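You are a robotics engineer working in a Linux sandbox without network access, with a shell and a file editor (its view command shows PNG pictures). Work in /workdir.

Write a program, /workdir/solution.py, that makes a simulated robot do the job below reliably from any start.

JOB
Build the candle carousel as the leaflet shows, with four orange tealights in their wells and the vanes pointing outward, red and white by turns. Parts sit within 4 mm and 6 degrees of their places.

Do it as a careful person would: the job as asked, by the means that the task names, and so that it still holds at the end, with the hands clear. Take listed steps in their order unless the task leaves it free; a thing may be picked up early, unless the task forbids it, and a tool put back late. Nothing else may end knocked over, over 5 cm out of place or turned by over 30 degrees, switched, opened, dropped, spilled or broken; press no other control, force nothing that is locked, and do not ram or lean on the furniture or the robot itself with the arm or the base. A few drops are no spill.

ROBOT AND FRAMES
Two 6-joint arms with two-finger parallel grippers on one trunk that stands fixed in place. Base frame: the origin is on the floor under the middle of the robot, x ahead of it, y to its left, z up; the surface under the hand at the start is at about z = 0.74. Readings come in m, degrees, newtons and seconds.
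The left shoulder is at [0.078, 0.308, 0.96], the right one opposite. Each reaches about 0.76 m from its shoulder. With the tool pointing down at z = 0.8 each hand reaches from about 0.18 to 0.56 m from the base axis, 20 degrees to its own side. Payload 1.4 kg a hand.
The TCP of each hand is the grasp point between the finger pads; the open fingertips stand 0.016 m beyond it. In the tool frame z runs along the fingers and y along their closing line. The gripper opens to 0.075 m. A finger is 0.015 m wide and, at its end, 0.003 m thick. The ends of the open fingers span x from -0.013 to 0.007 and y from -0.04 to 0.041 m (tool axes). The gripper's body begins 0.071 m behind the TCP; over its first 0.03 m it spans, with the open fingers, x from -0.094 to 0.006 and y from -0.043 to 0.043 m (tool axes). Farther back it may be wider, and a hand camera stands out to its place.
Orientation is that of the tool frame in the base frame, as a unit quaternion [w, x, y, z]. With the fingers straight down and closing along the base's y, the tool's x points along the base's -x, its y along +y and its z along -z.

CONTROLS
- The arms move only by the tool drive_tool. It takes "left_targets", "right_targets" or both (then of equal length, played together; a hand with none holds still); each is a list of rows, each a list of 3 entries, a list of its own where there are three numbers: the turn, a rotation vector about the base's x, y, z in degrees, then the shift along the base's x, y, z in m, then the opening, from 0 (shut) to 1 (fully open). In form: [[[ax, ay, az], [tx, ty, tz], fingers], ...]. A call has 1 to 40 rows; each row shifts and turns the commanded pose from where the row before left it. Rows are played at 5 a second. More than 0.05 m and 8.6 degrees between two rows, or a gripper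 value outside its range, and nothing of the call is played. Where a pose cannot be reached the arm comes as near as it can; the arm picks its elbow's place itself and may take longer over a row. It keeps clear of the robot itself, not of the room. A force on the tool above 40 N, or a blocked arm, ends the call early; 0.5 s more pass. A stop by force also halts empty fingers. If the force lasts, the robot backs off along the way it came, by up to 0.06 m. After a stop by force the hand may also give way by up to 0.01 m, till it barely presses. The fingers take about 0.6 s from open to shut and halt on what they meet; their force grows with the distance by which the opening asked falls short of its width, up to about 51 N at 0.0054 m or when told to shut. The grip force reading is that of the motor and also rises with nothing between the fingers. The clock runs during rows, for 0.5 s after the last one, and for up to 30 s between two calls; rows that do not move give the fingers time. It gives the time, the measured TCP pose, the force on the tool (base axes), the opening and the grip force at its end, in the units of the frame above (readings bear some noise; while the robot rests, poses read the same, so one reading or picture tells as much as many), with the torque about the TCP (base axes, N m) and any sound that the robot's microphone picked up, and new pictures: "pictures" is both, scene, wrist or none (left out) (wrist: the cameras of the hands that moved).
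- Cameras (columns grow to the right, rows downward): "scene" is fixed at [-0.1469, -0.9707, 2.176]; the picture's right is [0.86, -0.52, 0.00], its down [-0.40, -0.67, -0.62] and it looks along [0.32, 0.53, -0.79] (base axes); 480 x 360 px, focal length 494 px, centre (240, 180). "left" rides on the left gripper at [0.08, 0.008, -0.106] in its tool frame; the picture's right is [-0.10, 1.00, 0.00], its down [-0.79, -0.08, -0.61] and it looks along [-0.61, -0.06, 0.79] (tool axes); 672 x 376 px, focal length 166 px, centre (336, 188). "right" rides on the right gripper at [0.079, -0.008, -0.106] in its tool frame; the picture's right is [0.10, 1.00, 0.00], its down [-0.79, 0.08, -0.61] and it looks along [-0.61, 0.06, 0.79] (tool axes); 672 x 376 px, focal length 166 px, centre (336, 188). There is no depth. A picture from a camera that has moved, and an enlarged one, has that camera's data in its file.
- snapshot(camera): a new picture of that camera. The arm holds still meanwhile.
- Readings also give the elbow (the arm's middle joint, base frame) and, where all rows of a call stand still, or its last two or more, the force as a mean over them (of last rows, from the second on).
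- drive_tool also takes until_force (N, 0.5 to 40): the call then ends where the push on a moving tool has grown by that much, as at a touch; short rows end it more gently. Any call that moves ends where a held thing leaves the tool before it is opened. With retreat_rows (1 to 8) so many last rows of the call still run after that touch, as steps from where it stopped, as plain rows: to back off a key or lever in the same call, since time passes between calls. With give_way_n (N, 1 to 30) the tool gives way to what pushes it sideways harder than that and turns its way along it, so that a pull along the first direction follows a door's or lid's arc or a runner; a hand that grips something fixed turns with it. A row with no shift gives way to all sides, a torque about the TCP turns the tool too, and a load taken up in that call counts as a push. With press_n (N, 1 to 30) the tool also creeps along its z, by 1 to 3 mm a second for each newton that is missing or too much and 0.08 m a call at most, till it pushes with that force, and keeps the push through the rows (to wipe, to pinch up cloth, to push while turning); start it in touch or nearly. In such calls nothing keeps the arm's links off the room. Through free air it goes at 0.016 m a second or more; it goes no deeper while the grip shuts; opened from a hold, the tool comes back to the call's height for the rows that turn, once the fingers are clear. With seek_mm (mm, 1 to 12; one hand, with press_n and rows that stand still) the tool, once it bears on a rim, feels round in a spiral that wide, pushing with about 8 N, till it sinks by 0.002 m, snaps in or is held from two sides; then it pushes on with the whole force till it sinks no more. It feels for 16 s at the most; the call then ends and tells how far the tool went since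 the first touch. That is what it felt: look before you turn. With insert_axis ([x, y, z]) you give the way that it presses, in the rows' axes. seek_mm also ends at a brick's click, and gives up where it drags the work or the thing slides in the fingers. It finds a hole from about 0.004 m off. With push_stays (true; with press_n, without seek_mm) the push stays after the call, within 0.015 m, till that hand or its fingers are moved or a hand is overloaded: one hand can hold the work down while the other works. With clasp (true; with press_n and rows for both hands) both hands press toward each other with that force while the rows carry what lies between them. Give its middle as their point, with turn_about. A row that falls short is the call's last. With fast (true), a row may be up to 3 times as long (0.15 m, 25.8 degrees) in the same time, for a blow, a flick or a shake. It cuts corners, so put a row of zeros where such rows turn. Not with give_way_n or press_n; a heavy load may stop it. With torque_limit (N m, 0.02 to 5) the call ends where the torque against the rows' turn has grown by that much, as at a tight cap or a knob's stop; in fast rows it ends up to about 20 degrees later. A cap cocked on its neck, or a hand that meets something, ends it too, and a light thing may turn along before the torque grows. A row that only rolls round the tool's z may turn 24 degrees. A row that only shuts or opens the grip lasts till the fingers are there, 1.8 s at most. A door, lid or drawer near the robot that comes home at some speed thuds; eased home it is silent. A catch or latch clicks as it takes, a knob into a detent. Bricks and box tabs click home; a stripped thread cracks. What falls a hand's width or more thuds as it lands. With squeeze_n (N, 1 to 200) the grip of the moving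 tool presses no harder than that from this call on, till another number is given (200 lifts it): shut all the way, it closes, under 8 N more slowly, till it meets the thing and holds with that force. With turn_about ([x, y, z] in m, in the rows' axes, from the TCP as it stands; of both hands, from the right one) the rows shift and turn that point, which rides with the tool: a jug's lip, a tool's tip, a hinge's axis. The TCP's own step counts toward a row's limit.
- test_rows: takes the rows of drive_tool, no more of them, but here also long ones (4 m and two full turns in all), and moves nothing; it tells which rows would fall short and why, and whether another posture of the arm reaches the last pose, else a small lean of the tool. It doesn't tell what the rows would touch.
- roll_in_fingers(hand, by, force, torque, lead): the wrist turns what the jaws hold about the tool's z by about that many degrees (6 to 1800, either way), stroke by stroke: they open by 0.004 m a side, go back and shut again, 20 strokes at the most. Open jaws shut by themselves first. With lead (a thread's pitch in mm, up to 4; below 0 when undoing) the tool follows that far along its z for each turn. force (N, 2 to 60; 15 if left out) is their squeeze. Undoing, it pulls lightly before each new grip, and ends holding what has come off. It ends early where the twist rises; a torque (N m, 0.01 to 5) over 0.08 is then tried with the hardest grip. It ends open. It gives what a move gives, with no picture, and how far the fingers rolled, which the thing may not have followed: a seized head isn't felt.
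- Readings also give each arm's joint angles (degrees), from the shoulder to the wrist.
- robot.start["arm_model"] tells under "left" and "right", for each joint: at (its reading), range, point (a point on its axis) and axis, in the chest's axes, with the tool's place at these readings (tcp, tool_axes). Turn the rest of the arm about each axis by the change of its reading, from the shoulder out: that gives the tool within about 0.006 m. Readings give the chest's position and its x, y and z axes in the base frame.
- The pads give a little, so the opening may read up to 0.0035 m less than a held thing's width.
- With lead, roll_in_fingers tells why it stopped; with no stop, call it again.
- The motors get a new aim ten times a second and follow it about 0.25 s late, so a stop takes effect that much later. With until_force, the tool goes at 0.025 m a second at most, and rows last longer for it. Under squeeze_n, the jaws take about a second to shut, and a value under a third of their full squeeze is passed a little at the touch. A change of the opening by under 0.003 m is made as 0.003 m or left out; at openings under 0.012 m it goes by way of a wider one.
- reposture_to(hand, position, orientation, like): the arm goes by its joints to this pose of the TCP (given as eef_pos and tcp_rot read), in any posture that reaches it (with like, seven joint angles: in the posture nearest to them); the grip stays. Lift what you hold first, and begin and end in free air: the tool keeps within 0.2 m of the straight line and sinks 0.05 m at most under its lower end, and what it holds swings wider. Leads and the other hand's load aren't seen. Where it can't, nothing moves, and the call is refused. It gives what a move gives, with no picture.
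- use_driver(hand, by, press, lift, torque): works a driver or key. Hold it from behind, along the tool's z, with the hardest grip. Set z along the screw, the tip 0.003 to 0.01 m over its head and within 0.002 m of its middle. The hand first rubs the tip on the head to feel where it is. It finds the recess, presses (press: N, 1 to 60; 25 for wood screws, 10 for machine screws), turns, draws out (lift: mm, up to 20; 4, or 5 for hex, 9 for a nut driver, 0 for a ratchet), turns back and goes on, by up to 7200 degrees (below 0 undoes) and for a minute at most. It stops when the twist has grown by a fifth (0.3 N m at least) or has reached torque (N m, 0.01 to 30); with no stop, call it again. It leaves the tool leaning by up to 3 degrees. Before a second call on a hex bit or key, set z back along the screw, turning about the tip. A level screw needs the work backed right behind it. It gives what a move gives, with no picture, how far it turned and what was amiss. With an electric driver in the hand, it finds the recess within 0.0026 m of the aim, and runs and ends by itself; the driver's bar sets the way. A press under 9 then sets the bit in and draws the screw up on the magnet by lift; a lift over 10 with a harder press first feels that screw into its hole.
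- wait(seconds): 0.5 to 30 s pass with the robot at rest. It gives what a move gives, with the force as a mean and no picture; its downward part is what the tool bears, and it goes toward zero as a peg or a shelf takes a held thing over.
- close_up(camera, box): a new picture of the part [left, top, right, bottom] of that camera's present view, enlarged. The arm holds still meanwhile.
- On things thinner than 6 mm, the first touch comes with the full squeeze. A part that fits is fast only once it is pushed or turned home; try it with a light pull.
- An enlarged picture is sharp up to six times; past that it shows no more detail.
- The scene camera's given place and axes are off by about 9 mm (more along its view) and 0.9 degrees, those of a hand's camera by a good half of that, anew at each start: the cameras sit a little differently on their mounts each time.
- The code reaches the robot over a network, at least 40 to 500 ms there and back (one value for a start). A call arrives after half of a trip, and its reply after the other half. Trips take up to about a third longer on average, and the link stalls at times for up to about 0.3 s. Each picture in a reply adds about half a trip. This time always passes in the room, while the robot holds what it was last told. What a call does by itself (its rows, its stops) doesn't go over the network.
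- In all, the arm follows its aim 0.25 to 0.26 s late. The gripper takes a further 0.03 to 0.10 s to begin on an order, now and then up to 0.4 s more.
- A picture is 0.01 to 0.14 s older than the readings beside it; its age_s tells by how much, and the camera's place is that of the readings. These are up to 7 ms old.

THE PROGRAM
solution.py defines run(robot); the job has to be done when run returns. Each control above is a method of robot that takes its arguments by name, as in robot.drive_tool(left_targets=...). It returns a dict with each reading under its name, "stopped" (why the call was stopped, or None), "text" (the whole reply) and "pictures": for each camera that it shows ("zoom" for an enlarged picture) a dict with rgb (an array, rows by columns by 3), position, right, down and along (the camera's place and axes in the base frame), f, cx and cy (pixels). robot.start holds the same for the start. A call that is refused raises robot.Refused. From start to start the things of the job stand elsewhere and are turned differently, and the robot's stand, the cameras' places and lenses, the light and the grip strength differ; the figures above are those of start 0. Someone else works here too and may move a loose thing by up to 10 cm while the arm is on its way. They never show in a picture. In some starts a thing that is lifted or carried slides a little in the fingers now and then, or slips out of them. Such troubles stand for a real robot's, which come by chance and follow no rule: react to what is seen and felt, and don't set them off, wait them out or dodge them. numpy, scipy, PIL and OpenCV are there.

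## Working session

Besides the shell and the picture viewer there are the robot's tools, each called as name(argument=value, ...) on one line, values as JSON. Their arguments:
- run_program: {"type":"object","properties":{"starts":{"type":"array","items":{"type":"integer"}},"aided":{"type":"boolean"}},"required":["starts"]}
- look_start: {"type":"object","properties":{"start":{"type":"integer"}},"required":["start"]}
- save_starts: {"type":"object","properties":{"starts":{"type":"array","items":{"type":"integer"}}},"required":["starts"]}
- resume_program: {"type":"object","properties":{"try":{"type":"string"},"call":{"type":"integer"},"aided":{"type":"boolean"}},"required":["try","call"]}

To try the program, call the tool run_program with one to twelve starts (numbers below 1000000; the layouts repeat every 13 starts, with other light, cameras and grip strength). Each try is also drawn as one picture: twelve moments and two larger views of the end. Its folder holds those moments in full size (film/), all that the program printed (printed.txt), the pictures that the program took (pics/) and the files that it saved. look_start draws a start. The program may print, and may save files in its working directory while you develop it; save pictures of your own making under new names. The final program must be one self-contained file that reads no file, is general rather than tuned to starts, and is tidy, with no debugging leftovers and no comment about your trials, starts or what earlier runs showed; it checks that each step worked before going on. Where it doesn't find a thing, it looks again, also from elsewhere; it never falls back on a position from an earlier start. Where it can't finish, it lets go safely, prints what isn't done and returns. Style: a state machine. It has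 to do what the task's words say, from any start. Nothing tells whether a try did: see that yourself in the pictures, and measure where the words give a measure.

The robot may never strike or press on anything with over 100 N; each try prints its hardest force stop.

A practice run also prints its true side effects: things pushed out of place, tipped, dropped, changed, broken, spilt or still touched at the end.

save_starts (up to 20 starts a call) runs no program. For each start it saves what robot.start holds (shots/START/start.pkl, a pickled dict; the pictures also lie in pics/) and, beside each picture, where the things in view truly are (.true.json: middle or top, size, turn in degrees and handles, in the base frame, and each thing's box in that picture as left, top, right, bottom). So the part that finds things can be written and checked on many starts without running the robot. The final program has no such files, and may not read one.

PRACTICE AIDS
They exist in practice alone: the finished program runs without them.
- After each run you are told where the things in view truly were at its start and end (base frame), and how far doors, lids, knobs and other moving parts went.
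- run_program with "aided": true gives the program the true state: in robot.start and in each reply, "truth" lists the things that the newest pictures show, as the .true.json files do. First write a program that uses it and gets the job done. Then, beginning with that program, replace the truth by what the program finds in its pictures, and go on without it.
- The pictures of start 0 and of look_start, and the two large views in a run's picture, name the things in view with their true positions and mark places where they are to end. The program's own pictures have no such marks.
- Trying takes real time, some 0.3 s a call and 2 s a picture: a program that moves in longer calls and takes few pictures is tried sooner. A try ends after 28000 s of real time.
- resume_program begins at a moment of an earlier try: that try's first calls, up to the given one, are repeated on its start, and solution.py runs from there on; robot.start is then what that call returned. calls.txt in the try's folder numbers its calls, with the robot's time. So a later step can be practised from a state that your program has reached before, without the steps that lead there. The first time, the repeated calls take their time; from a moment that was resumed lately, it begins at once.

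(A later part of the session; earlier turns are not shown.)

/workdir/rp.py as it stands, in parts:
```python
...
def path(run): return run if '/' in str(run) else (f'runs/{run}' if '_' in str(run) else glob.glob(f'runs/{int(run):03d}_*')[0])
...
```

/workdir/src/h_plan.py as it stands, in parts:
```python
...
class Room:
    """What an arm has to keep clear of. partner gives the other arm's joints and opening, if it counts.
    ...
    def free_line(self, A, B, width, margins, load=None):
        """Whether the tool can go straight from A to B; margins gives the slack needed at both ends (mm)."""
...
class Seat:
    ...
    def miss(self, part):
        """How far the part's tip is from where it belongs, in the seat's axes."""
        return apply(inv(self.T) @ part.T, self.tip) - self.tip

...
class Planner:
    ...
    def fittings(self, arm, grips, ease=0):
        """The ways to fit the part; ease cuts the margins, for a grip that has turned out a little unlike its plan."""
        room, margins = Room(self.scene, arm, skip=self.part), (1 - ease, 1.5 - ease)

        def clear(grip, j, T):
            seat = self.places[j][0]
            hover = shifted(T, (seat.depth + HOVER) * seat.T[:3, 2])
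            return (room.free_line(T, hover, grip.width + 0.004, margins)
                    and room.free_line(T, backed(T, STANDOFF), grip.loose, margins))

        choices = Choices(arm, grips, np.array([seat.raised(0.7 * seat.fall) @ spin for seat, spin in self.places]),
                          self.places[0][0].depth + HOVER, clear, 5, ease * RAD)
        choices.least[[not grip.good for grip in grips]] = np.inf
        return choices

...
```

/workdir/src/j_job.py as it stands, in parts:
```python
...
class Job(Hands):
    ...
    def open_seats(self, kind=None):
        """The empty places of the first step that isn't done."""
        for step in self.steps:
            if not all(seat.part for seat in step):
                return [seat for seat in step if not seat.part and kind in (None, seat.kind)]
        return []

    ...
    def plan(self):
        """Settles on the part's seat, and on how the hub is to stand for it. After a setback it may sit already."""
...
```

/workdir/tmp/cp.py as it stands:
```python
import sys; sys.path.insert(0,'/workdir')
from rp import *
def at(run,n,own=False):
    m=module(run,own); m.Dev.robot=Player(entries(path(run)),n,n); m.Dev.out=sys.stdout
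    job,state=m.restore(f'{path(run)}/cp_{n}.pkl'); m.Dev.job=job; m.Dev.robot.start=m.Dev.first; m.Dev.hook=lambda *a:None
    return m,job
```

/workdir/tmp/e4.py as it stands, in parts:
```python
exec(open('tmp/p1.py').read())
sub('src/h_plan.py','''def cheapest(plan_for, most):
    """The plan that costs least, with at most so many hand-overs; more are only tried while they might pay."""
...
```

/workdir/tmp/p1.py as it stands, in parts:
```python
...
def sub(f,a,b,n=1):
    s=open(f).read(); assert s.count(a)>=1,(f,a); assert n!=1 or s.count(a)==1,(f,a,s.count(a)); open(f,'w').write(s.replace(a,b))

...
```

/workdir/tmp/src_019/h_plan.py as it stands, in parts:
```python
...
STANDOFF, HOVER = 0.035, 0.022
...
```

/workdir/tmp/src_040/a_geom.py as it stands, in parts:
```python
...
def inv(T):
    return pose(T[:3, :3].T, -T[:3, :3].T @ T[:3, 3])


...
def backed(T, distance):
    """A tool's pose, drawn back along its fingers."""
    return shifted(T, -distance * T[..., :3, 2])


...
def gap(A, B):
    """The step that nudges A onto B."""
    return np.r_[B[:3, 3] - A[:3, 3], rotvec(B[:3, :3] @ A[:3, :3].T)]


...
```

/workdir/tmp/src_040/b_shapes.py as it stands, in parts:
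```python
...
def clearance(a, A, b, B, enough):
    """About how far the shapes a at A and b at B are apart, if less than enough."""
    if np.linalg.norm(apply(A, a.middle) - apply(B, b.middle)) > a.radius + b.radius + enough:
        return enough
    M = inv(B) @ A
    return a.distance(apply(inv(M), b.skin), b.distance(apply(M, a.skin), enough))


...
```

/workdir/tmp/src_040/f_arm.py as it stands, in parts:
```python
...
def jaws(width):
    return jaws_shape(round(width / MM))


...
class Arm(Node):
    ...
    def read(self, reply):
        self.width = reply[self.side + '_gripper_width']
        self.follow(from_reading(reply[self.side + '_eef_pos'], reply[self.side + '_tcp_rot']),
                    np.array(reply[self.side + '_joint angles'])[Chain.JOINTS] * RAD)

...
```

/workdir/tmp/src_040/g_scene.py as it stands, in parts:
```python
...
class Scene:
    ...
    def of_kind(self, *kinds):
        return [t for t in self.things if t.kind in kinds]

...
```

```bash
cd /workdir && cat > tmp/w1.py <<'EOF'
exec(open('tmp/cp.py').read())
m,job=at('041_start4073',625)
np=m.np
arm,part=job.arm,job.part
print(arm.side, 'grip G', np.round(arm.grip.G[:3,3]*1e3,1), np.round(arm.grip.G[:3,2],2), 'held', np.round(m.inv(part.local)[:3,3]*1e3,1), np.round(m.inv(part.local)[:3,2],2))
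print('seats',[ (s.kind.name, round(np.degrees(np.arctan2(s.local[1,0],s.local[0,0])))) for s in job.seats])
print([(s.kind.name, bool(s.part)) for s in job.steps[4]])
room=m.Room(job.scene,arm,skip=part)
for seat in job.open_seats(part.kind):
  for name,G in (('nominal',arm.grip.G),('held',m.inv(part.local))):
    T=seat.T@G
    out=[]
    for w in (0.008,0.012,0.014,0.017):
        out.append(round(min(m.clearance(m.jaws(w),T,v.shape,v.T,0.01) for v in job.scene.of_kind(*m.VANES) if v.seat)*1e3,2))
    print(round(np.degrees(np.arctan2(seat.local[1,0],seat.local[0,0]))),name,out, 'hub', round(m.clearance(m.jaws(0.008),T,job.hub.shape,job.hub.T,0.01)*1e3,2))
for v in job.scene.of_kind(*m.VANES):
    if v.seat: print(v.kind.name, np.round(v.seat.miss(v)*1e3,2), np.round(m.gap(v.seat.T,v.T)[3:]/m.RAD,1))
print(m.SOCKET_RADIUS)
EOF
./py tmp/w1.py; cat src/b_shapes.py; sed -n 1,163p src/d_parts.py
```

```text
left grip G [ 0.4  0.  12.6] [ 0.87  0.   -0.5 ] held [ 1.1  0.1 11.6] [ 0.87 -0.   -0.49]
seats [('white vane', -60)]
[('red vane', True), ('white vane', False), ('red vane', False), ('white vane', True), ('red vane', True), ('white vane', False)]
60 nominal [np.float64(2.87), np.float64(1.14), np.float64(0.33), np.float64(-1.15)] hub 1.49
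60 held [np.float64(2.7), np.float64(1.19), np.float64(0.21), np.float64(-1.27)] hub 1.14
-60 nominal [np.float64(2.75), np.float64(1.02), np.float64(0.21), np.float64(-1.27)] hub 1.49
-60 held [np.float64(2.68), np.float64(1.06), np.float64(0.08), np.float64(-1.39)] hub 1.12
red vane [-0.03  0.    0.85] [-2.8 -0.2  0.1]
white vane [-0.24 -0.23  0.95] [ 2.6 -0.5 -0.3]
red vane [-0.03 -0.02  0.68] [ 1.   2.3 -0. ]
21.6


# ---------------------------------------------------------------- shapes

MM = 0.001

# How a colour falls when an edge is crossed from the inside; 'any' takes every step.
TONES = {'any': (0, 0, 0), 'red': (0.9, -1.2, 0), 'yellow': (0, 1.1, -1.5), 'green': (-1.5, 1.4, 0),
         'warm': (1.0, 0, -1.1), 'dark': (-0.33, -0.33, -0.33)}
TONE_WAYS = np.array(list(TONES.values()))


class Shape:
    """A body as convex pieces (for hiding and bumping) and sampled edges (for fitting), drawn in mm.
    step is the spacing of the samples, vague by how much it may look too large or too small."""

    def __init__(self, step=1.5, vague=0.12):
        self.vague = vague * MM
        self.step, self.hulls, self.cones, self.rows, self.pieces, self.skin = step, [], [], [], [], []

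    def line(self, a, b, n1, n2, out, tone):
        """A straight edge between the faces with normals n1 and n2."""
        a, b = np.array(a, float), np.array(b, float)
        for s in self.spread(np.linalg.norm(b - a)):
            self.rows.append(np.r_[(a + s * (b - a)) * MM, unit(b - a), n1, n2, out, list(TONES).index(tone)])

    def spread(self, length):
        n = int(length / self.step + 0.3)
        return (np.arange(n) + 0.8) / (n + 0.6)

    def circle(self, centre, r, n1=(0, 1), n2=(0, 1), out=1, tone='any'):
        """A level circle; the normals of its faces are given as (outward, upward)."""
        n = max(12, int(2 * math.pi * r / self.step))
        for e in map(heading, (np.arange(n) + 0.5) * 2 * math.pi / n):
            f1, f2 = unit(n1[0] * e + n1[1] * EZ), unit(n2[0] * e + n2[1] * EZ)
            away = out * e if n1 == n2 else f1 + f2
            self.rows.append(np.r_[(centre + r * e) * MM, cross(EZ, e), f1, f2, away, list(TONES).index(tone)])

    def socket(self, centre, way, half=4.28):
        """The mouth of a square hole in a level face."""
        corners = [centre + half * (a * way + b * cross(EZ, way)) for a, b in ((-1, -1), (1, -1), (1, 1), (-1, 1))]
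        for a, b in zip(corners, corners[1:] + corners[:1]):
            self.line(a, b, EZ, EZ, a + b - 2 * np.array(centre), 'dark')

    def solid(self, corners, ridges=()):
        """A convex piece; points along its ridges stand for it when it is tested against another."""
        corners = np.array(corners, float) * MM
        planes = ConvexHull(corners).equations
        self.hulls.append(planes[np.unique(np.round(planes, 5) + 0.0, axis=0, return_index=True)[1]])
        self.pieces.append(corners)
        for i, j in ridges:
            n = int(np.linalg.norm(corners[i] - corners[j]) / (3 * self.step * MM)) + 2
            self.skin.append(np.linspace(corners[i], corners[j], n))

    def prism(self, lower, upper, tone='any', keep=None):
        """The body between two matching convex polygons; keep(a, b) tells which edges show in pictures."""
        lower, upper = np.array(lower, float), np.array(upper, float)
        middle, n = np.vstack([lower, upper]).mean(0), len(lower)
        rings = [(k + i, k + (i + 1) % n) for k in (0, n) for i in range(n)]
        self.solid(np.vstack([lower, upper]), rings + [(i, n + i) for i in range(n)])

        def face(a, b, c):
            v = unit(cross(b - a, c - a))
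            return v if v @ (a - middle) > 0 else -v

        sides = [face(lower[i], lower[(i + 1) % n], upper[i]) for i in range(n)]
        for i in range(n):
            edges = [(lower[i], upper[i], sides[i - 1])]
            edges += [(ring[i], ring[(i + 1) % n], face(*ring[:3])) for ring in (lower, upper)]
            for a, b, other in edges:
                if tone and (keep is None or keep(a, b)):
                    self.line(a, b, other, sides[i], other + sides[i], tone)

    def box(self, low, high, tone='any', keep=None):
        ring = [(low[0], low[1]), (high[0], low[1]), (high[0], high[1]), (low[0], high[1])]
        self.prism([(*c, low[2]) for c in ring], [(*c, high[2]) for c in ring], tone, keep)

    def turned(self, profile, tone='any', rims=True):
        """A body of revolution about z; profile lists (radius, height) from the bottom up."""
        points = [(0.0, profile[0][1])] + list(profile) + [(0.0, profile[-1][1])]
        normals = [tuple(unit([z1 - z0, r0 - r1])) for (r0, z0), (r1, z1) in zip(points, points[1:])]
        for (r, z), n1, n2 in zip(profile, normals, normals[1:]):
            if rims and n1[0] * n2[1] - n1[1] * n2[0] > 0:
                self.circle(z * EZ, r, n1, n2, tone=tone)
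        for (r0, z0), (r1, z1) in zip(profile, profile[1:]):
            if z1 > z0:
                n = 8 if max(r0, r1) < 9 else 20
                around = np.array([heading(a) for a in np.arange(n) * 2 * math.pi / n])
                self.solid(np.vstack([around * r0 + z0 * EZ, around * r1 + z1 * EZ]), [(i, n + i) for i in range(n)])
                self.cones.append((r0 * MM, z0 * MM, r1 * MM, z1 * MM, self.spread(z1 - z0), list(TONES).index(tone)))

    def done(self):
        self.rows = np.array(self.rows).reshape(-1, 16)
        self.planes, self.starts = np.vstack(self.hulls), np.cumsum([0] + [len(h) for h in self.hulls[:-1]])
        self.corners = np.vstack(self.pieces)
        self.skin = np.unique(np.round(np.vstack(self.skin), 5), axis=0)
        self.low, self.high = self.corners.min(0), self.corners.max(0)
        self.middle = (self.low + self.high) / 2
        self.radius = np.linalg.norm(self.corners - self.middle, axis=1).max()
        return self

    def hides(self, P, eye, skin=-5e-5):
        """Which points lie behind or inside the shape (grown by skin); a piece round the eye hides nothing."""
        rays = eye - P
        s = np.clip(((self.middle - P) * rays).sum(1) / (rays * rays).sum(1), 0, 1)
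        hidden = np.linalg.norm(P + s[:, None] * rays - self.middle, axis=1) < self.radius + skin
        if hidden.any():
            a = P[hidden] @ self.planes[:, :3].T + self.planes[:, 3] - skin
            b = self.planes[:, :3] @ eye + self.planes[:, 3] - skin
            t = a / (a - b + 1e-15)
            enter = np.maximum.reduceat(np.where(a > 0, np.where(b > 0, 2, t), 0), self.starts, axis=1)
            leave = np.minimum.reduceat(np.where((a <= 0) & (b > 0), t, 1), self.starts, axis=1)
            hidden[hidden] = ((enter < leave) & (np.maximum.reduceat(b, self.starts) > 0)).any(1)
        return hidden

    def distance(self, P, enough, radii=0.0):
        """About how far the nearest of some balls is from the shape, if less than enough; below zero inside."""
        radii = np.broadcast_to(radii, len(P))
        near = np.maximum(self.low - P, P - self.high).max(1) < enough + radii
        if not near.any():
            return enough
        heights = np.maximum.reduceat(P[near] @ self.planes[:, :3].T + self.planes[:, 3], self.starts, axis=1)
        return min(enough, (heights.min(1) - radii[near]).min())

    def edges(self, eye):
        """All edge samples: points, tangents, outward ways, tones, 'faces the eye', 'is outline'."""
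        rows = [self.rows]
        for r0, z0, r1, z1, s, tone in self.cones:
            slope = (r1 - r0) / (z1 - z0)
            c = (r0 + slope * (eye[2] - z0)) / (math.hypot(eye[0], eye[1]) + 1e-9)
            for side in (1, -1):
                e = heading(math.atan2(eye[1], eye[0]) + side * math.acos(max(-1, min(1, c))))
                a, b = e * r0 + z0 * EZ, e * r1 + z1 * EZ
                look = unit(eye - a) * (abs(c) < 0.97)
                rest = np.concatenate([unit(b - a), look, -look, e - slope * EZ, [tone]])
                rows.append(np.hstack([a + s[:, None] * (b - a), np.tile(rest, (len(s), 1))]))
        rows = np.vstack(rows)
        P = rows[:, :3]
        look = unit(eye - P)
        f1, f2 = (look * rows[:, 6:9]).sum(1), (look * rows[:, 9:12]).sum(1)
        flat = (rows[:, 6:9] == rows[:, 9:12]).all(1)
        return P, rows[:, 3:6], rows[:, 12:15], rows[:, 15].astype(int), np.maximum(f1, f2) > 0.03, (f1 * f2 < 0) | flat


def clearance(a, A, b, B, enough):
    """About how far the shapes a at A and b at B are apart, if less than enough."""
    if np.linalg.norm(apply(A, a.middle) - apply(B, b.middle)) > a.radius + b.radius + enough:
        return enough
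    M = inv(B) @ A
    return a.distance(apply(inv(M), b.skin), b.distance(apply(M, a.skin), enough))


def block(low, high, step=10):
    s = Shape(step)
    s.box(low, high, None)
    return s.done()


# ---------------------------------------------------------------- the things of the job

TABLE = 0.74
WELLS = [np.array([a, b, 0]) * 50.26 for a in (1, -1) for b in (1, -1)]
SOCKETS = [k * math.pi / 3 for k in range(6)]
SOCKET_RADIUS = 21.6
BLADE_AXIS, BLADE_PITCH = 6.25, 30 * RAD


def square(half, z):
    return [(-half, -half, z), (half, -half, z), (half, half, z), (-half, half, z)]


def base_shape():
    s = Shape(3)
    s.box((-82, -82, -26), (82, 82, 0), keep=lambda a, b: max(a[2], b[2]) == 0)
    rings = [(np.zeros(3), 31.97, 28.19, 'red')] + [(well, 24.67, 21.56, 'yellow') for well in WELLS]
    for centre, outer, inner, tone in rings:
        s.circle(centre, outer, tone=tone)
        s.circle(centre, inner, out=-1, tone=tone)
    return s.done()


def board_shape(*racks):
    s = Shape(4)
    s.box((-130, -110, -9), (130, 110, 0), keep=lambda a, b: min(a[2], b[2]) == 0)
    for x0, x1, y0, y1, height in racks:
        s.box((x0, y0, 0), (x1, y1, height))
    return s.done()


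def leaflet_shape():
    s = Shape(5)
    lean = np.array([math.sin(31 * RAD), 0, math.cos(31 * RAD)])
    ends = [[(0, y, 0), (200, y, 0), 300 * lean + y * EY] for y in (-240, 240)]
    s.prism(*ends, keep=lambda a, b: a[0] == b[0] == 0)
    for y in (-210, 210):
        s.line(y * EY, 100 * lean + y * EY, cross(lean, EY), cross(lean, EY), y * EY, 'any')
    return s.done()


def tealight_shape():
    s = Shape(vague=0.45)
    s.turned([(19, 0), (19, 14.7)], rims=False)
    s.cones.clear()
    s.circle(14.8 * EZ, 18.6, tone='warm')
    return s.done()


def spindle_shape():
    s = Shape()
    s.turned([(1.5, 0), (3, 3), (3, 147), (1, 150)], 'yellow', rims=False)
    s.circle(150 * EZ, 1, (1, 0.5), (0, 1), tone='any')
    s.circle(np.zeros(3), 1.5, (0, -1), (1, -0.5), tone='any')
    return s.done()


def shaft_shape():
    """The spindle's sides, drawn on beyond both of its ends."""
    s = Shape()
    s.turned([(3, -30), (3, 180)], 'yellow', rims=False)
    return s.done()


def tree_shape():
    s = Shape()
    s.turned([(12, 0), (12, 12), (25, 12), (25, 22), (20, 28), (20, 38), (15, 44), (15, 54),
              (10, 60), (10, 70), (5, 76)])
    return s.done()


def hub_shape():
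    s = Shape()
    s.turned([(29.9, -30), (29.9, -1), (28.9, 0)])
    for a in SOCKETS:
        s.socket(SOCKET_RADIUS * heading(a), heading(a))
    return s.done()


def finial_shape():
    s = Shape()
    s.turned([(1.5, -10), (3, -8.5), (3, 0), (8, 0), (8, 25), (1, 41)], 'yellow', rims=False)
    s.circle(np.zeros(3), 8, (0, -1), (1, 0), tone='yellow')
    return s.done()


def vane_shape():
    s = Shape()
    s.box((-4, -4, 0), (28.7, 4, 12.5))
    s.prism(square(4, -12), square(4, 0))
    s.prism(square(2.5, -13.5), square(4, -12))
    rim = [(26, 9.1), (72, 22), (80, 18), (84, 8)]
    rim = [(x, -y) for x, y in rim] + rim[::-1]
    s.prism(*[[rot(BLADE_PITCH * EX) @ (x, y, z) + BLADE_AXIS * EZ for x, y in rim] for z in (-1.07, 1.07)])
    return s.done()


def turns(yaws, rolls=(0,), pitches=(0,)):
    return [rot(y * RAD * EZ) @ rot(p * RAD * EY) @ rot(r * RAD * EX) for y in yaws for p in pitches for r in rolls]


class Kind:
    """What a sort of thing looks like and how it may lie. patch is the part of it that has its colour;
    a level one is searched for as if seen from straight above."""

    def __init__(self, name, shape, colour, blob, lies, pixel=2.0, patch=None, folds=0, mark=0.75, level=False):
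        self.name, self.shape, self.colour, self.pixel, self.folds = name, shape, colour, pixel * MM, folds
        self.patch = patch or shape.pieces
        points = np.vstack(self.patch)
        self.heart = (points.min(0) + points.max(0)) / 2
        self.span = np.linalg.norm(points - self.heart, axis=1).max()
        self.blob, self.mark, self.level = blob * MM, mark, level or np.ptp(points[:, 2]) < 0.1 * self.span
        self.squeeze = 12 if colour == 'wax' else 25
        self.lies = [(R, -((shape.corners - self.heart) @ R[2]).min()) for R in lies]

    def turn_between(self, A, B):
        """By how much two poses differ in their turn, leaving out what looks the same (folds: 0 is round)."""
        return np.linalg.norm(gap(self.nearest(A, B), B)[3:])

    def nearest(self, T, other):
        """Of the poses that look the same as T, the one that is turned most like the other."""
        M = T[:3, :3].T @ other[:3, :3]
        spin = math.atan2(M[1, 0] - M[0, 1], M[0, 0] + M[1, 1])
        return T @ pose(rot(EZ * (spin - (wrap(spin, 2 * math.pi / self.folds) if self.folds else 0))))


def disc(r, z):
    return [np.array([r * heading(a) + z * EZ for a in np.arange(20) * math.pi / 10]) * MM]


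def leaning(*leans):
    return turns([0]) + turns(range(0, 360, 15), pitches=leans)


BOARD_TOP = np.array(square(1, 0)) * (0.13, 0.11, 1)
LEAFLET_FOOT = [np.array([(x, y, 1.66 * x) for x in (0, 0.015) for y in (-0.21, 0.21)])]
VANE_LIES = turns(range(0, 360, 12), range(0, 360, 30), (-14, 0, 14))

BASE = Kind('base', base_shape(), 'wood', 55, turns(range(0, 90, 5)), 5, folds=4, mark=0.65, level=True)
VANE_BOARD = Kind('vane board', board_shape((-93, 103, -24, -4, 15), (-93, 103, 88, 108, 15)), 'black', 80,
                  turns(range(-40, 41, 5)), 6, [BOARD_TOP.clip(None, (1, 0.086, 1))], 1, 0.52)
SPINDLE_BOARD = Kind('spindle board', board_shape((80.5, 109, -20.5, 101, 22)), 'black', 80,
                     turns(range(-40, 41, 5)), 6, [BOARD_TOP], 1, 0.6)
LEAFLET = Kind('leaflet', leaflet_shape(), 'white', 40, turns(range(-21, 22, 3)), 5, LEAFLET_FOOT, 1, 0.45)
TEALIGHT = Kind('tealight', tealight_shape(), 'wax', 11, leaning(15, 30), 1.2, disc(18.4, 15))
SPINDLE = Kind('spindle', spindle_shape(), 'brass', 4, turns([0]) + turns(range(0, 180, 4), pitches=(78, 90, 102)),
               1.8, mark=0.64)
TREE = Kind('tree', tree_shape(), 'green', 14, leaning(18, 40, 65, 88, 106), mark=0.68)
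HUB = Kind('hub', hub_shape(), 'wood', 18, leaning(15, 30, 90), folds=6)
FINIAL = Kind('finial', finial_shape(), 'brass', 6, leaning(75, 90, 105), 1.2)
RED_VANE = Kind('red vane', vane_shape(), 'red', 10, VANE_LIES, folds=1)
WHITE_VANE = Kind('white vane', RED_VANE.shape, 'white', 10, VANE_LIES, folds=1)

SHAFT = shaft_shape()
BOARDS = (VANE_BOARD, SPINDLE_BOARD)
FLAT = (BASE, LEAFLET) + BOARDS
VANES = (RED_VANE, WHITE_VANE)
PLAY = {SPINDLE: doubt(0.5, 2), HUB: doubt((2.5, 2.5, 0.7), (2.5, 2.5, 5))}
VANE_HOLES = [pose(rot(-EZ * math.pi / 2), (x, y, 0.015)) for x in (-0.076, 0.004, 0.084) for y in (-0.014, 0.098)]
RACKED = {SPINDLE: [pose(None, (0.0947, 0.076, 0.002))], FINIAL: [pose(None, (0.0947, 0.006, 0.022))],
          RED_VANE: VANE_HOLES, WHITE_VANE: VANE_HOLES}
```

```bash
cd /workdir && cat tmp/chk.py; cat > tmp/w2.py <<'EOF'
exec(open('tmp/cp.py').read())
import glob,re,os
rows=[]
for d in sorted(glob.glob('runs/039_*')+glob.glob('runs/040_*')+glob.glob('runs/041_*')):
    run=os.path.basename(d)
    txt=open(d+'/notes.txt').read()
    for n,kind in re.findall(r'^(\d+) state CHECK (\w+ vane|finial|hub|tree|spindle|tealight)',txt,re.M):
        if not os.path.exists(f'{d}/cp_{n}.pkl'): continue
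        try:
            m,job=at(run,int(n))
        except Exception as e:
            print(run,n,e); continue
        np=m.np
        arm,part,seat=job.arm,job.part,job.seat
        if not seat or not arm.grip: continue
        T=m.backed(arm.T,-m.STANDOFF)
        others=[t for t in job.scene.things if t.seen and t is not part]
        c=min(m.clearance(m.jaws(arm.width),T,t.shape,t.T,0.01) for t in others if t.kind in m.VANES) if kind.endswith('vane') else 0.01
        rows.append((round(c*1e3,2),run,n,kind,np.round(arm.grip.G[:3,3]*1e3,1).tolist(),round(np.degrees(np.arctan2(arm.grip.G[0,2],-arm.grip.G[2,2])))))
rows=[r for r in rows if r[3].endswith('vane')]
rows.sort()
print(len(rows))
for r in rows[:25]: print(r)
EOF
timeout 570 ./py tmp/w2.py
```

```text
import glob,re,sys,collections
tot=collections.Counter()
for f in sorted(glob.glob('runs/0*/notes.txt')):
    run=f.split('/')[1]
    if run<sys.argv[1]: continue
    cur=None
    for line in open(f):
        p=line.split()
        if len(p)>2 and p[1]=='state':
            if cur:
                n=int(p[0])-cur[0]; tot[(cur[1].split()[-1],n>2)]+=1
                if n>2 and 'vane' in cur[1]: print(run,cur[0],cur[1],n,cur[2])
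            cur=[int(p[0]),' '.join(p[3:5]) if p[3] in('red','white') else p[3],[]] if p[2]=='CHECK' else None
        elif cur and len(p)>2 and p[1] in('seated','rotor','setback'):
            cur[2].append(re.sub(r'\s+',' ',line.split('] [')[0].split(p[1])[1].replace('white vane','').replace('red vane','')).strip()[:22] if p[1]!='rotor' else 'R'+p[2])
print(sorted(tot.items()))
178
(np.float64(-3.16), '041_start4073', '659', 'white vane', [0.4, 0.0, 12.6], 60)
(np.float64(0.66), '040_start4072', '629', 'red vane', [2.2, 0.0, 15.1], 45)
(np.float64(1.1), '039_start4011', '652', 'red vane', [2.2, 0.0, 15.1], 45)
(np.float64(1.1), '040_start4059', '639', 'red vane', [2.2, 0.0, 15.1], 45)
(np.float64(1.15), '039_start4020', '623', 'red vane', [2.2, 0.0, 15.1], 45)
(np.float64(1.23), '041_start4060', '927', 'white vane', [2.2, 0.0, 15.1], 45)
(np.float64(1.24), '041_start4073', '591', 'red vane', [2.2, 0.0, 15.1], 45)
(np.float64(1.54), '041_start4099', '749', 'white vane', [2.2, 0.0, 15.1], 45)
(np.float64(1.89), '039_start4004', '522', 'red vane', [2.2, 0.0, 15.1], 45)
(np.float64(1.98), '039_start4015', '514', 'red vane', [2.2, 0.0, 15.1], 45)
(np.float64(2.4), '041_start4085', '589', 'red vane', [2.2, 0.0, 15.1], 45)
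(np.float64(2.46), '040_start4046', '572', 'red vane', [2.2, 0.0, 15.1], 45)
(np.float64(2.68), '039_start4008', '708', 'white vane', [0.4, 0.0, 12.6], 60)
(np.float64(2.76), '039_start4033', '588', 'red vane', [2.2, 0.0, 15.1], 45)
(np.float64(2.81), '040_start4014', '590', 'white vane', [2.2, 0.0, 15.1], 45)
(np.float64(3.25), '039_start4007', '614', 'red vane', [2.2, 0.0, 15.1], 45)
(np.float64(4.02), '039_start4050', '558', 'red vane', [7.2, 0.0, 15.1], 45)
(np.float64(4.25), '039_start4024', '594', 'red vane', [7.2, 0.0, 15.1], 45)
(np.float64(4.62), '039_start4012', '636', 'white vane', [2.2, 0.0, 15.1], 45)
(np.float64(4.67), '040_start4005', '624', 'red vane', [7.2, 0.0, 15.1], 45)
(np.float64(4.82), '041_start4060', '661', 'red vane', [7.2, 0.0, 15.1], 45)
(np.float64(4.95), '040_start4063', '625', 'red vane', [7.2, 0.0, 15.1], 45)
(np.float64(5.43), '040_start4013', '552', 'red vane', [4.6, 0.0, 17.1], 30)
(np.float64(5.57), '039_start4015', '590', 'red vane', [7.2, 0.0, 15.1], 45)
(np.float64(5.67), '039_start4021', '670', 'red vane', [14.6, 0.0, 18.5], -15)
```

```bash
cd /workdir && cat src/g_scene.py
```

```text
# ---------------------------------------------------------------- the scene

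INVENTORY = list(FLAT) + [HUB, TREE] + [TEALIGHT] * 4 + [FINIAL, SPINDLE] + list(VANES) * 3
WARM = ('wood', 'wax', 'brass')
GRID = 0.003
WORK_AREA = np.stack(np.meshgrid(np.arange(0.1, 0.8, GRID), np.arange(-0.62, 0.66, GRID), TABLE + 0.02), -1)[:, :, 0]


def highest(marked):
    """Of some pairs of a mark and a finding, the one with the highest mark."""
    return max(marked, key=lambda pair: pair[0], default=(0, None))


class Scene:
    """Both arms and all things, kept up to date from the hand cameras."""

    def __init__(self, robot):
        self.belief = Belief()
        self.arms = [Arm(robot, side, self.belief) for side in ('left', 'right')]
        self.arms[1].partner, self.arms[0].partner = self.arms
        self.things = [Thing(self.belief, kind) for kind in INVENTORY]
        self.base, self.surveyed = self.things[0], False

    def of_kind(self, *kinds):
        return [t for t in self.things if t.kind in kinds]

    def loose(self):
        return [t for t in self.things if t.kind not in FLAT and not t.seat]

    def safe_edge(self):
        """From which x on a thing lies well on the table: the boards and the base stand back from its near edge."""
        return max(t.middle[0] for t in self.of_kind(BASE, *BOARDS) if t.seen) - BOARD_TOP[:, 0].max()

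    def blockers(self, *skip):
        found = [(t.shape, t.T) for t in self.things if t.known and t not in skip]
        return found + [(s, arm.T) for arm in self.arms if arm not in skip for s in (jaws(arm.width), PALM)]

    def masks(self, kind, skip=None):
        """What has to be left out of a picture before the kind's colour is judged."""
        alike = WARM if kind.colour in WARM else (kind.colour,)
        masks = [(jaws(arm.width).pieces + PALM.pieces[:2], arm.T) for arm in self.arms]
        for t in self.things:
            if t.known and t is not skip and (t.kind.colour in alike or kind in BOARDS):
                masks.append((t.shape.pieces, t.T))
            elif t.known and t.kind in BOARDS and kind.colour in WARM[:2]:
                masks.append((t.shape.pieces[1:], t.T))
        return masks

    def look(self, arm, node, points, border=0.006):
        """A picture of some points of the node, wide enough for what is in doubt."""
        H = node.against(arm.camera)
        return arm.look(points, border + 2 * math.sqrt(np.trace(H[:3] @ self.belief.P @ H[:3].T)))

    def weigh(self, arm, node, fit):
        """Corrects the belief by a fit, unless the two are too far apart for both to be right."""
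        step, H = gap(node.T, fit.T), fit.rows @ node.against(arm.camera)
        values, turn = fit.values + fit.rows @ step, np.linalg.norm(step[3:])
        bend = doubt(turn * (0.1 * turn + 0.5 * np.linalg.norm(step[:3])) / MM, 0.3 * turn ** 2 / RAD)
        noise = fit.noise + fit.rows @ bend @ fit.rows.T
        surprise = values @ np.linalg.solve(H @ self.belief.P @ H.T + noise, values)
        note('surprise', surprise)
        if surprise > 45:
            return False
        self.belief.correct(H, values, noise * max(1.0, surprise / 12))
        fit.view.C = arm.camera.T
        return True

    def measure(self, arm, view, node, shape, least=0.55):
        """Fits the shape where the node is thought to be; tells whether the picture bears that out."""
        view.C, H = arm.camera.T, node.against(arm.camera)
        fit = Fit(view, shape, node.T, H @ self.belief.P @ H.T * 1.5 + doubt(0.2, 0.2), self.blockers(node))
        note('fit', arm.side, node, fit, least)
        return fit.support >= least and fit.shown > 0.12 and self.weigh(arm, node, fit)

    def track(self, arm, view, thing, slack, tries=20):
        """Measures a thing that may have shifted by slack (a covariance in its parent's axes), if it is still there."""
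        found = self.measure(arm, view, thing, thing.shape, 0.75) or self.retrace(arm, view, thing, slack, tries)
        if found and thing.kind is SPINDLE and thing.parent and not thing.seat:
            self.find_ends(arm, view, thing)
        return found

    def find_ends(self, arm, view, rod):
        """The spindle's sides don't tell how far it has slid along itself, so this looks where they end."""
        _, P, uv, n, tone, _ = view.edge_points(SHAFT, rod.T, self.blockers(rod))
        if len(P) < 10:
            return
        reach = max(2.5, 0.8 * MM * view.f / np.linalg.norm(rod.middle - view.eye))
        offset, strength = view.find_edges(uv, n, tone, reach)
        within = view.project(apply(rod.T, P * (0.5, 0.5, 1)))[0]
        votes = ((np.abs(offset) < 0.7 * reach) & (strength > 0.025)).any(1) - 1
        votes = votes + view.sample(view.chance('brass'), within[None])[0]
        slide = max(range(-30, 31), key=lambda s: votes[np.abs(P[:, 2] / MM - 75 - s) < 73.5].sum() - 0.5 * abs(s))
        note('ends', slide)
        if abs(slide) > 2:
            axis = np.r_[rod.local[:3, 2], 0, 0, 0] * MM
            rod.absorb(slide * axis)
            rod.loosen(2 * np.outer(axis, axis))
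            self.measure(arm, view, rod, rod.shape)

    def retrace(self, arm, view, thing, slack, tries):
        """Fits the thing from many poses within its slack, and takes the best fit if it is good enough."""
        H, kind = thing.against(arm.camera), thing.kind
        covariance = H @ self.belief.P @ H.T + thing.axes() @ slack @ thing.axes().T + doubt(1.5, 0.5)
        blockers, masks = self.blockers(thing), self.masks(kind, thing)
        steps = RANDOM.multivariate_normal(np.zeros(6), covariance, tries) * np.linspace(0, 1.3, tries)[:, None]
        fits = [Fit(view, thing.shape, nudged(thing.T, step), covariance / 2, blockers) for step in steps]
        fits = sorted(fits, key=lambda fit: -fit.support)[:6]
        mark, fit = highest((fit.support + 0.2 * likeness(view, kind, fit.T, masks), fit) for fit in fits)
        note('track', kind.name, round(mark, 2), round(fit.support, 2), gap(thing.T, fit.T) / np.repeat([MM, RAD], 3))
        if mark < 0.55 or fit.shown < (0.3 if kind is SPINDLE else 0.12):
            return False
        seen = inv(view.C) @ kind.nearest(fit.T, thing.T)
        if self.weigh_again(arm, view, thing, seen):
            return True
        if mark < 0.72:
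            return False
        thing.loosen(slack)
        arm.unsettle(np.full(6, 0.7))
        return self.weigh_again(arm, view, thing, seen)

    def settle(self, thing):
        """Corrects the belief where it has the thing sunk into the table or a board."""
        corners = thing.corners
        depths = TABLE - corners[:, 2]
        for board in self.of_kind(*BOARDS):
            on_board = apply(inv(board.T), corners)
            over = (np.abs(on_board) < BOARD_TOP.max(0) - 0.004)[:, :2].all(1)
            depths = np.where(over, -on_board[:, 2], depths)
        k = np.argmax(depths)
        note('settle', round(depths[k] / MM, 1))
        if depths[k] > 0:
            self.belief.correct(thing.jacobian(corners[k])[2:3], depths[k:k + 1], (0.5 * MM) ** 2)

    def seeds(self, view, kind, skip=None):
        """Places where the picture has a spot of the kind's colour and size that nothing known explains."""
        if kind is LEAFLET:
            return [self.base.middle + (x, y, -0.003) for x, y in ((0.22, 0.03), (0.3, -0.05))]
        if kind in BOARDS:
            return [p for p in [self.beside_base(kind)] if view.inside(view.project(p)[0])]
        masks = self.masks(kind, skip) + [(t.shape.pieces, t.T) for t in self.of_kind(LEAFLET) if t.known]
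        field = ramp(view.field(kind.colour, WORK_AREA, masks), 0.35, 0.9)
        size = kind.blob / GRID
        spots = cv2.GaussianBlur(field, (0, 0), size) - cv2.GaussianBlur(field, (0, 0), 2.2 * size)
        peaks = (spots == ndimage.maximum_filter(spots, int(kind.span / GRID))) & (spots > 0.12)
        return WORK_AREA[peaks][np.argsort(-spots[peaks])]

    def first_doubt(self, kind, view, T):
        """How well a silhouette tells the pose: well across the line of sight, poorly along it."""
        if kind in FLAT:
            return doubt(12, 5) if kind is BASE else doubt([14, 14, 4], [1, 1, 4])
        ray = unit(apply(T, kind.heart) - view.eye)
        covariance = doubt(2, 11)
        covariance[:3, :3] += np.outer(ray, ray) * (0.008 / min(ray[2], -0.4)) ** 2
        lever = carry(T[:3, 3] - apply(T, kind.heart))
        return lever @ covariance @ lever.T

    def guesses(self, view, thing, point):
        kind, floor = thing.kind, TABLE + (0 if thing.kind in FLAT else 0.006)
        if self.base.known and kind not in FLAT:
            top = view.on_level(view.project(point)[0], self.base.T[2, 3])
            floor = top[2] if np.abs(apply(inv(self.base.T), top)).max() < 0.075 else floor
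        match = Match(view, kind, point, self.masks(kind, thing), 0.8 if kind in BOARDS else 0.6)
        return match.guesses(floor, 8 if kind.folds == 1 else 4)

    def board_of(self, kind):
        return self.of_kind(VANE_BOARD if kind in VANES + (VANE_BOARD,) else SPINDLE_BOARD)[0]

    def rack_of(self, thing):
        """The board in one of whose holes the thing stands, if there is one."""
        board = self.board_of(thing.kind)
        steps = [gap(board.T @ place, thing.T) for place in RACKED.get(thing.kind, []) if board.known]
        upright = thing.T[2, 2] > math.cos(15 * RAD)
        return board if upright and any(np.linalg.norm(step[:3]) < 0.015 for step in steps) else None

    def beside_base(self, kind):
        """Roughly where the kind's board lies: the vanes come on the right of the base, the other parts on its left."""
        board = self.board_of(kind)
        return board.middle if board.known else self.base.middle + (0, -0.27 if board.kind is VANE_BOARD else 0.29, 0)

    def likely(self, kind, point):
        """Whether the point is on or near the board on which the kind comes."""
        board = self.board_of(kind)
        return kind in FLAT or (board.known and (np.abs(apply(inv(board.T), point))[:2] < (0.23, 0.19)).all())

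    def judge(self, thing, T, views, covariance=None):
        """Refines a guess in each of the pictures in turn; gives how well they bear it out, and the result."""
        kind, marks, blockers, masks = thing.kind, [], self.blockers(thing), self.masks(thing.kind, thing)
        covariance = self.first_doubt(kind, views[0], T) if covariance is None else covariance
        for view in views:
            fit = Fit(view, kind.shape, T, covariance, blockers)
            marks.append(math.sqrt(fit.support * max(likeness(view, kind, fit.T, masks), 0)))
            T, covariance = fit.T, fit.covariance + doubt(1.5, 1.5)
        return np.mean(marks), T

    def adopt(self, arm, view, thing, T, covariance=None):
        """Takes the thing to be where a search of the picture has found it."""
        T = thing.kind.nearest(T, thing.T)
        seen = inv(view.C) @ T
        if thing.kind in FLAT:
            level = pose(frame(EZ, T[:3, 0]), [*T[:2, 3], TABLE - thing.shape.corners[:, 2].min()])
            thing.reset(level, None, doubt([40, 40, 0.1 if thing is self.base else 1], [0.03, 0.03, 10]))
        else:
            thing.reset(T, None, covariance)
        thing.seen = thing.known = True
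        self.weigh_again(arm, view, thing, seen)
        return True

    def weigh_again(self, arm, view, thing, seen):
        """Weighs a pose in the camera's frame that may be far from the belief, in two goes."""
        for _ in range(2):
            fit = Fit(view, thing.shape, view.C @ seen, doubt(2, 2), self.blockers(thing))
            if not fit.support or not self.weigh(arm, thing, fit):
                return False
        return True

    def find(self, arm, view, thing, points):
        """Searches the picture round the points for the thing; points that lead nowhere are used up.
        One picture tells poorly how a thing leans, so the free holes of its rack and its last pose are tried first."""
        kind, board = thing.kind, self.board_of(thing.kind)
        holes = [board.T @ place for place in RACKED.get(kind, []) if board.known]
        for T in holes + [thing.T] * (thing.seen and kind not in FLAT):
            if not any(t.known and np.linalg.norm(t.T[:3, 3] - T[:3, 3]) < 0.015 for t in self.loose()):
                mark, T = self.judge(thing, T, [view], doubt(3, 2))
                note('find', 'racked', kind.name, round(mark, 2))
                if mark > kind.mark * (0.65 if kind in (SPINDLE, FINIAL) else 1):
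                    return self.adopt(arm, view, thing, T, doubt(4, 3))
        while points:
            mark, T = highest(self.judge(thing, T, [view]) for T in self.guesses(view, thing, points.pop(0)))
            note('find', kind.name, round(mark, 2), T if T is None else apply(T, kind.heart))
            if mark > kind.mark:
                return self.adopt(arm, view, thing, T, 2 * self.first_doubt(kind, view, T))
        return False

    def sight_base(self, arm, view):
        """Measures the base, which ties the arms together, also where it shows far from where it is expected."""
        base = self.base
        if self.measure(arm, view, base, base.shape, 0.7):
            return True
        guesses = [T for point in self.seeds(view, BASE, base)[:2] for T in self.guesses(view, base, point)]
        mark, T = highest(self.judge(base, T, [view]) for T in guesses)
        note('base again', round(mark, 2))
        if mark < BASE.mark:
            return self.surveyed and self.retrace(arm, view, base, doubt((15, 15, 0.1), (0.05, 0.05, 8)), 80)
        if not self.weigh_again(arm, view, base, inv(view.C) @ BASE.nearest(T, base.T)):
            self.adopt(arm, view, base, T)
        return True

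    def scan(self, arm, view, kinds=INVENTORY, anywhere=False):
        """Looks in the picture for the things that are missing."""
        for kind in dict.fromkeys(kinds):
            missing = [t for t in self.of_kind(kind) if not t.known]
            points = self.seeds(view, kind) if missing else []
            points = [p for p in points if anywhere or self.likely(kind, p)][:len(missing) + 3]
            for thing in missing:
                if self.find(arm, view, thing, points):
                    points = [p for p in points if np.linalg.norm(p - thing.middle) > 0.6 * kind.span]
```

```bash
cd /workdir && cp -r src tmp/src_041 && cat > tmp/e1.py <<'EOF'
exec(open('tmp/p1.py').read())
sub('src/h_plan.py','''        """The ways to fit the part; ease cuts the margins, for a grip that has turned out a little unlike its plan."""
        room, margins = Room(self.scene, arm, skip=self.part), (1 - ease, 1.5 - ease)
''','''        """The ways to fit the part; ease cuts the margins, for a grip that has turned out a little unlike its plan.
        The opened fingers always have to be free, or they would take the carousel along."""
        room, margins = Room(self.scene, arm, skip=self.part), np.array([1, 1.5])
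''')
sub('src/h_plan.py','''            return (room.free_line(T, hover, grip.width + 0.004, margins)
                    and room.free_line(T, backed(T, STANDOFF), grip.loose, margins))
''','''            return (room.free_line(T, hover, grip.width + 0.004, margins - ease)
                    and room.free_line(T, backed(T, STANDOFF), grip.loose, margins - 0.4 * ease))
''')
EOF
cat tmp/p1.py; ./py tmp/e1.py; diff -r src tmp/src_041; W=220 ./nt.sh 041_start4099 305 345 "steer|nudge" | head -90
```

```text
import re
def sub(f,a,b,n=1):
    s=open(f).read(); assert s.count(a)>=1,(f,a); assert n!=1 or s.count(a)==1,(f,a,s.count(a)); open(f,'w').write(s.replace(a,b))

def cut(f,a,b,new):
    s=open(f).read(); assert s.count(a)==1,(f,a,s.count(a)); i=s.index(a); j=s.index(b,i) if b else len(s); open(f,'w').write(s[:i]+new+s[j:])
diff -r src/h_plan.py tmp/src_041/h_plan.py
291,293c291,292
<         """The ways to fit the part; ease cuts the margins, for a grip that has turned out a little unlike its plan.
<         The opened fingers always have to be free, or they would take the carousel along."""
<         room, margins = Room(self.scene, arm, skip=self.part), np.array([1, 1.5])
---
>         """The ways to fit the part; ease cuts the margins, for a grip that has turned out a little unlike its plan."""
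>         room, margins = Room(self.scene, arm, skip=self.part), (1 - ease, 1.5 - ease)
298,299c297,298
<             return (room.free_line(T, hover, grip.width + 0.004, margins - ease)
<                     and room.free_line(T, backed(T, STANDOFF), grip.loose, margins - 0.4 * ease))
---
>             return (room.free_line(T, hover, grip.width + 0.004, margins)
>                     and room.free_line(T, backed(T, STANDOFF), grip.loose, margins))
305 measure left spindle ok sup 1.00 shown 1.18 r 0.21 [-17.23 -2.88 2.59 -0.49 2.1 6.59]
305 inspect spindle 0.27 0.77
305 measure left spindle ok sup 1.00 shown 1.19 r 0.21 [-0.2 1.42 -0.67 0.16 0.02 0.03]
305 settle 0.3
305 things 
 spindle [543.25 493.38 824.86] z[-0. 0.01 1.] yaw 6 true[555. 482. 826.] d[-11.75 11.38 -1.14] yaw -90.0 tilt 1
307 measure left spindle board NO sup 0.45 shown 1.18 r 0.26 [0.84 -0.81 0.31 -0.1 -0.17 0.06]
307 track spindle board 1.02 1.0 [4.53 -7.39 1.7 0.53 -0.63 0.17]
307 surprise 30
307 state PLAN spindle  real 495 cpu 35
307 plan spindle 0 -0.48 0
307 state PICK spindle  real 496 cpu 35
309 move left [-5.83 0.28 12.47 0.37 -17.02 -57.57] [0.11 -0.25 0.34 -0.17 0.02 -0.03]
310 measure left spindle ok sup 0.99 shown 1.23 r 0.17 [3.63 1.3 4.36 1.55 -0.32 -0.02]
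311 move left [0.3 3.3 -1.88 -2.29 1.53 -0.52] [0.06 -0.12 -0.05 -0.06 -0.02 0.07]
312 measure left spindle ok sup 0.99 shown 1.21 r 0.15 [0.47 0.25 -0. 0.17 0.02 -0.23]
313 move left [-0.02 2.6 -1.38 -1.12 -0.1 -0.45] [-0.09 0.01 -0.45 0.16 -0.01 0.04]
315 grasp left spindle err(tool) [-0.67 -0.67 0.13 0.12 -0.43 0.08] q [-21.49 44.2 80.08 27.59 91.95 3.76] G [-3.7 -1.35 80.81] [0.47 0.17 -0.87]
316 width 5.4 6.0
317 move left [0.01 -2.39 -4.14 6.53 0.01 0.01] [-0.02 0.35 -0.2 0.45 -0.05 0.09]
318 measure left spindle board ok sup 0.99 shown 2.69 r 0.16 [-4.45 0.2 -2.33 0.17 0.65 0.09]
320 measure left spindle ok sup 0.99 shown 0.96 r 0.14 [-6.46 -0.7 -0.62 -1.89 3.82 0.54]
320 ends 28
320 measure left spindle ok sup 0.93 shown 0.72 r 0.13 [-1.1 1.4 -1.21 -0.07 0.21 0.49]
320 state CARRY spindle  real 516 cpu 35
320 carry 0.0 fit
320 state FIT spindle  real 516 cpu 35
321 move left [44.24 -18.13 39.25 -30.47 -2.09 -4.18] [-0.69 -0.62 -0.15 0.38 3.05 -1.52]
322 measure left spindle ok sup 0.93 shown 0.73 r 0.13 [0.41 0.47 -0.54 0.36 -0.16 0.04]
322 ends -20
322 measure left spindle ok sup 0.98 shown 0.86 r 0.13 [0.59 0.03 -0.39 0. -0.32 -0.01]
323 measure left base NO sup 0.06 shown 4.32 r 0.18 [0.58 -0.56 0.55 -0.05 -0.1 -0.06]
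323 measure left spindle NO sup 0.75 shown 0.40 r 0.13 [0.15 0.04 -1.36 -0.16 -0.19 -0.04]
323 track spindle 0.88 0.88 [7.94 -4.35 8.71 -2.81 -4.59 -5.78]
324 measure left base NO sup 0.13 shown 6.33 r 0.18 [0.39 -0.48 0.73 -0.07 -0.1 -0.05]
324 base again 0.61
324 track base 0.52 0.42 [-16.5 -46.96 -0.05 -0.33 -1.43 -5.8]
325 move right [47.84 49.51 -0.4 -94.6 -4.15 18.82] [-0.09 0.12 -0.27 0.37 -0.18 -0.11]
326 measure right base NO sup 0.12 shown 4.11 r 0.21 [-1.82 0.45 -0.28 0.17 0.43 -0.04]
326 measure right spindle ok sup 0.98 shown 0.41 r 0.20 [1.21 1.14 -6.43 -2.35 -5.21 -0.09]
326 ends 22
326 measure right spindle ok sup 0.79 shown 0.27 r 0.20 [0.11 2.02 -3.42 0. -0.07 0.04]
327 measure right base NO sup 0.15 shown 4.99 r 0.21 [-0.05 0.26 0.35 0.08 0.04 -0.07]
327 base again 0.51
327 track base 0.33 0.27 [-1.78 -34.71 -1.53 -0.16 1.02 -5.06]
328 measure left base NO sup 0.08 shown 4.15 r 0.18 [-0.31 0.74 -0.25 0.08 0.04 0.03]
328 measure left spindle ok sup 0.81 shown 0.25 r 0.12 [-0.01 -0.22 -0.47 -0.09 0.04 -0.11]
328 ends -23
328 measure left spindle ok sup 0.85 shown 0.41 r 0.13 [0.16 -0.41 0.27 -0.14 0.03 -0.45]
329 measure left base NO sup 0.13 shown 5.95 r 0.18 [0.14 0.36 -0.06 0.04 -0.02 0.02]
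329 base again 0.61
329 track base 0.83 0.73 [-19.37 -44.96 -1.51 -0.52 0.61 -10.98]
329 surprise 252
329 setback the place for the spindle is not where it was
329 state RECOVER spindle  real 554 cpu 44
331 state CARRY spindle clock 590.3 real 561 cpu 44
331 carry 0.0 fit
331 state FIT spindle clock 590.3 real 561 cpu 44
332 move right [-47.75 -49.2 1.2 93.85 4. -19.07] [-0.03 -0.32 0.14 -0.02 0.03 -0.12]
333 move left [7.32 2.02 -11.98 16.13 -0.98 7.15] [-0.02 0.13 -0.03 0.27 -0.1 -0.08]
334 measure left spindle ok sup 0.95 shown 0.96 r 0.13 [0.2 -0.34 -0.19 -0.2 -0.01 -0.05]
334 ends -9
334 measure left spindle ok sup 0.99 shown 1.02 r 0.14 [0.86 -0.42 1.67 -0.24 -0.46 -0.01]
335 measure left base ok sup 0.93 shown 3.47 r 0.20 [2.31 3.26 -0.27 0.14 -0.17 0.51]
335 measure left spindle ok sup 0.93 shown 0.28 r 0.14 [0.54 -0.31 -0.14 -0.03 -0.05 0.01]
335 ends -1
336 move right [42.62 70.51 -53.18 -45.07 -22.56 -12.77] [-0.1 0.15 0.35 0.05 -0.26 -0.15]
337 measure right base ok sup 0.97 shown 4.11 r 0.22 [-0.14 -1.88 -0.34 0.05 -0.23 -0.14]
337 measure right spindle NO sup 0.20 shown 0.37 r 0.18 [-0.76 0.19 0.81 0.1 0.19 0.]
337 track spindle 0.97 0.96 [-6.07 4.2 6.4 -0.36 -0.12 -6.51]
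337 surprise 29
337 ends 0
338 measure left base ok sup 0.96 shown 2.92 r 0.20 [-0.36 0.14 0.39 -0.08 -0.07 0.1]
338 measure left spindle ok sup 0.86 shown 0.20 r 0.13 [0.79 -0.39 -0.37 -0.03 -0.01 0.]
338 ends -1
```

```bash
cd /workdir && grep -n "setback" runs/041_start4060/notes.txt runs/041_start4099/notes.txt | cut -c1-200; cat tmp/ca.py | head -40
```

```text
runs/041_start4060/notes.txt:1268:688 setback the white vane is not where it was
runs/041_start4060/notes.txt:1275:693 setback no free way for the left arm
runs/041_start4060/notes.txt:1467:822 setback the white vane is not where it was
runs/041_start4060/notes.txt:1500:834 setback no free way for the left arm
runs/041_start4099/notes.txt:198:110 setback the tealight is not where it was
runs/041_start4099/notes.txt:617:329 setback the place for the spindle is not where it was
import sys,re,time; sys.path.insert(0,'/workdir/tmp')
from cp import *
for run,n in [('033_start1506',861),('033_start1506',891),('033_start1506',921),('033_start1506',764),('032_start1402',871),('032_start1414',659),('032_start1414',686),('033_start1503',892),('033_start1511',777),('036_start2019',697),('036_start2024',654),('036_start2024',668),('036_start2035',809),('036_start2044',717),('036_start2044',732),('036_start2048',820),('036_start2048',833)]:
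    m,job=at(run,n); np=m.np; t=time.time()
    arm,part=job.arm,job.part
    square = arm.grip.askew and abs(part.local[1, 1]) > 0.99
    held = m.Grip(m.inv(part.local), min(arm.grip.width, arm.width + 0.003), good=arm.grip.good or square)
    p=m.Planner(job.scene,part).toward(job.seats); out=[]
    for d in (1,2,3):
        r=p.hand_over(arm,held,d); out.append(r and (round(r[0],1),r[1].G[:3,3].round(3)*1e3))
    print(run,n,arm.side,out,'%.1fs'%(time.time()-t),flush=True)
```

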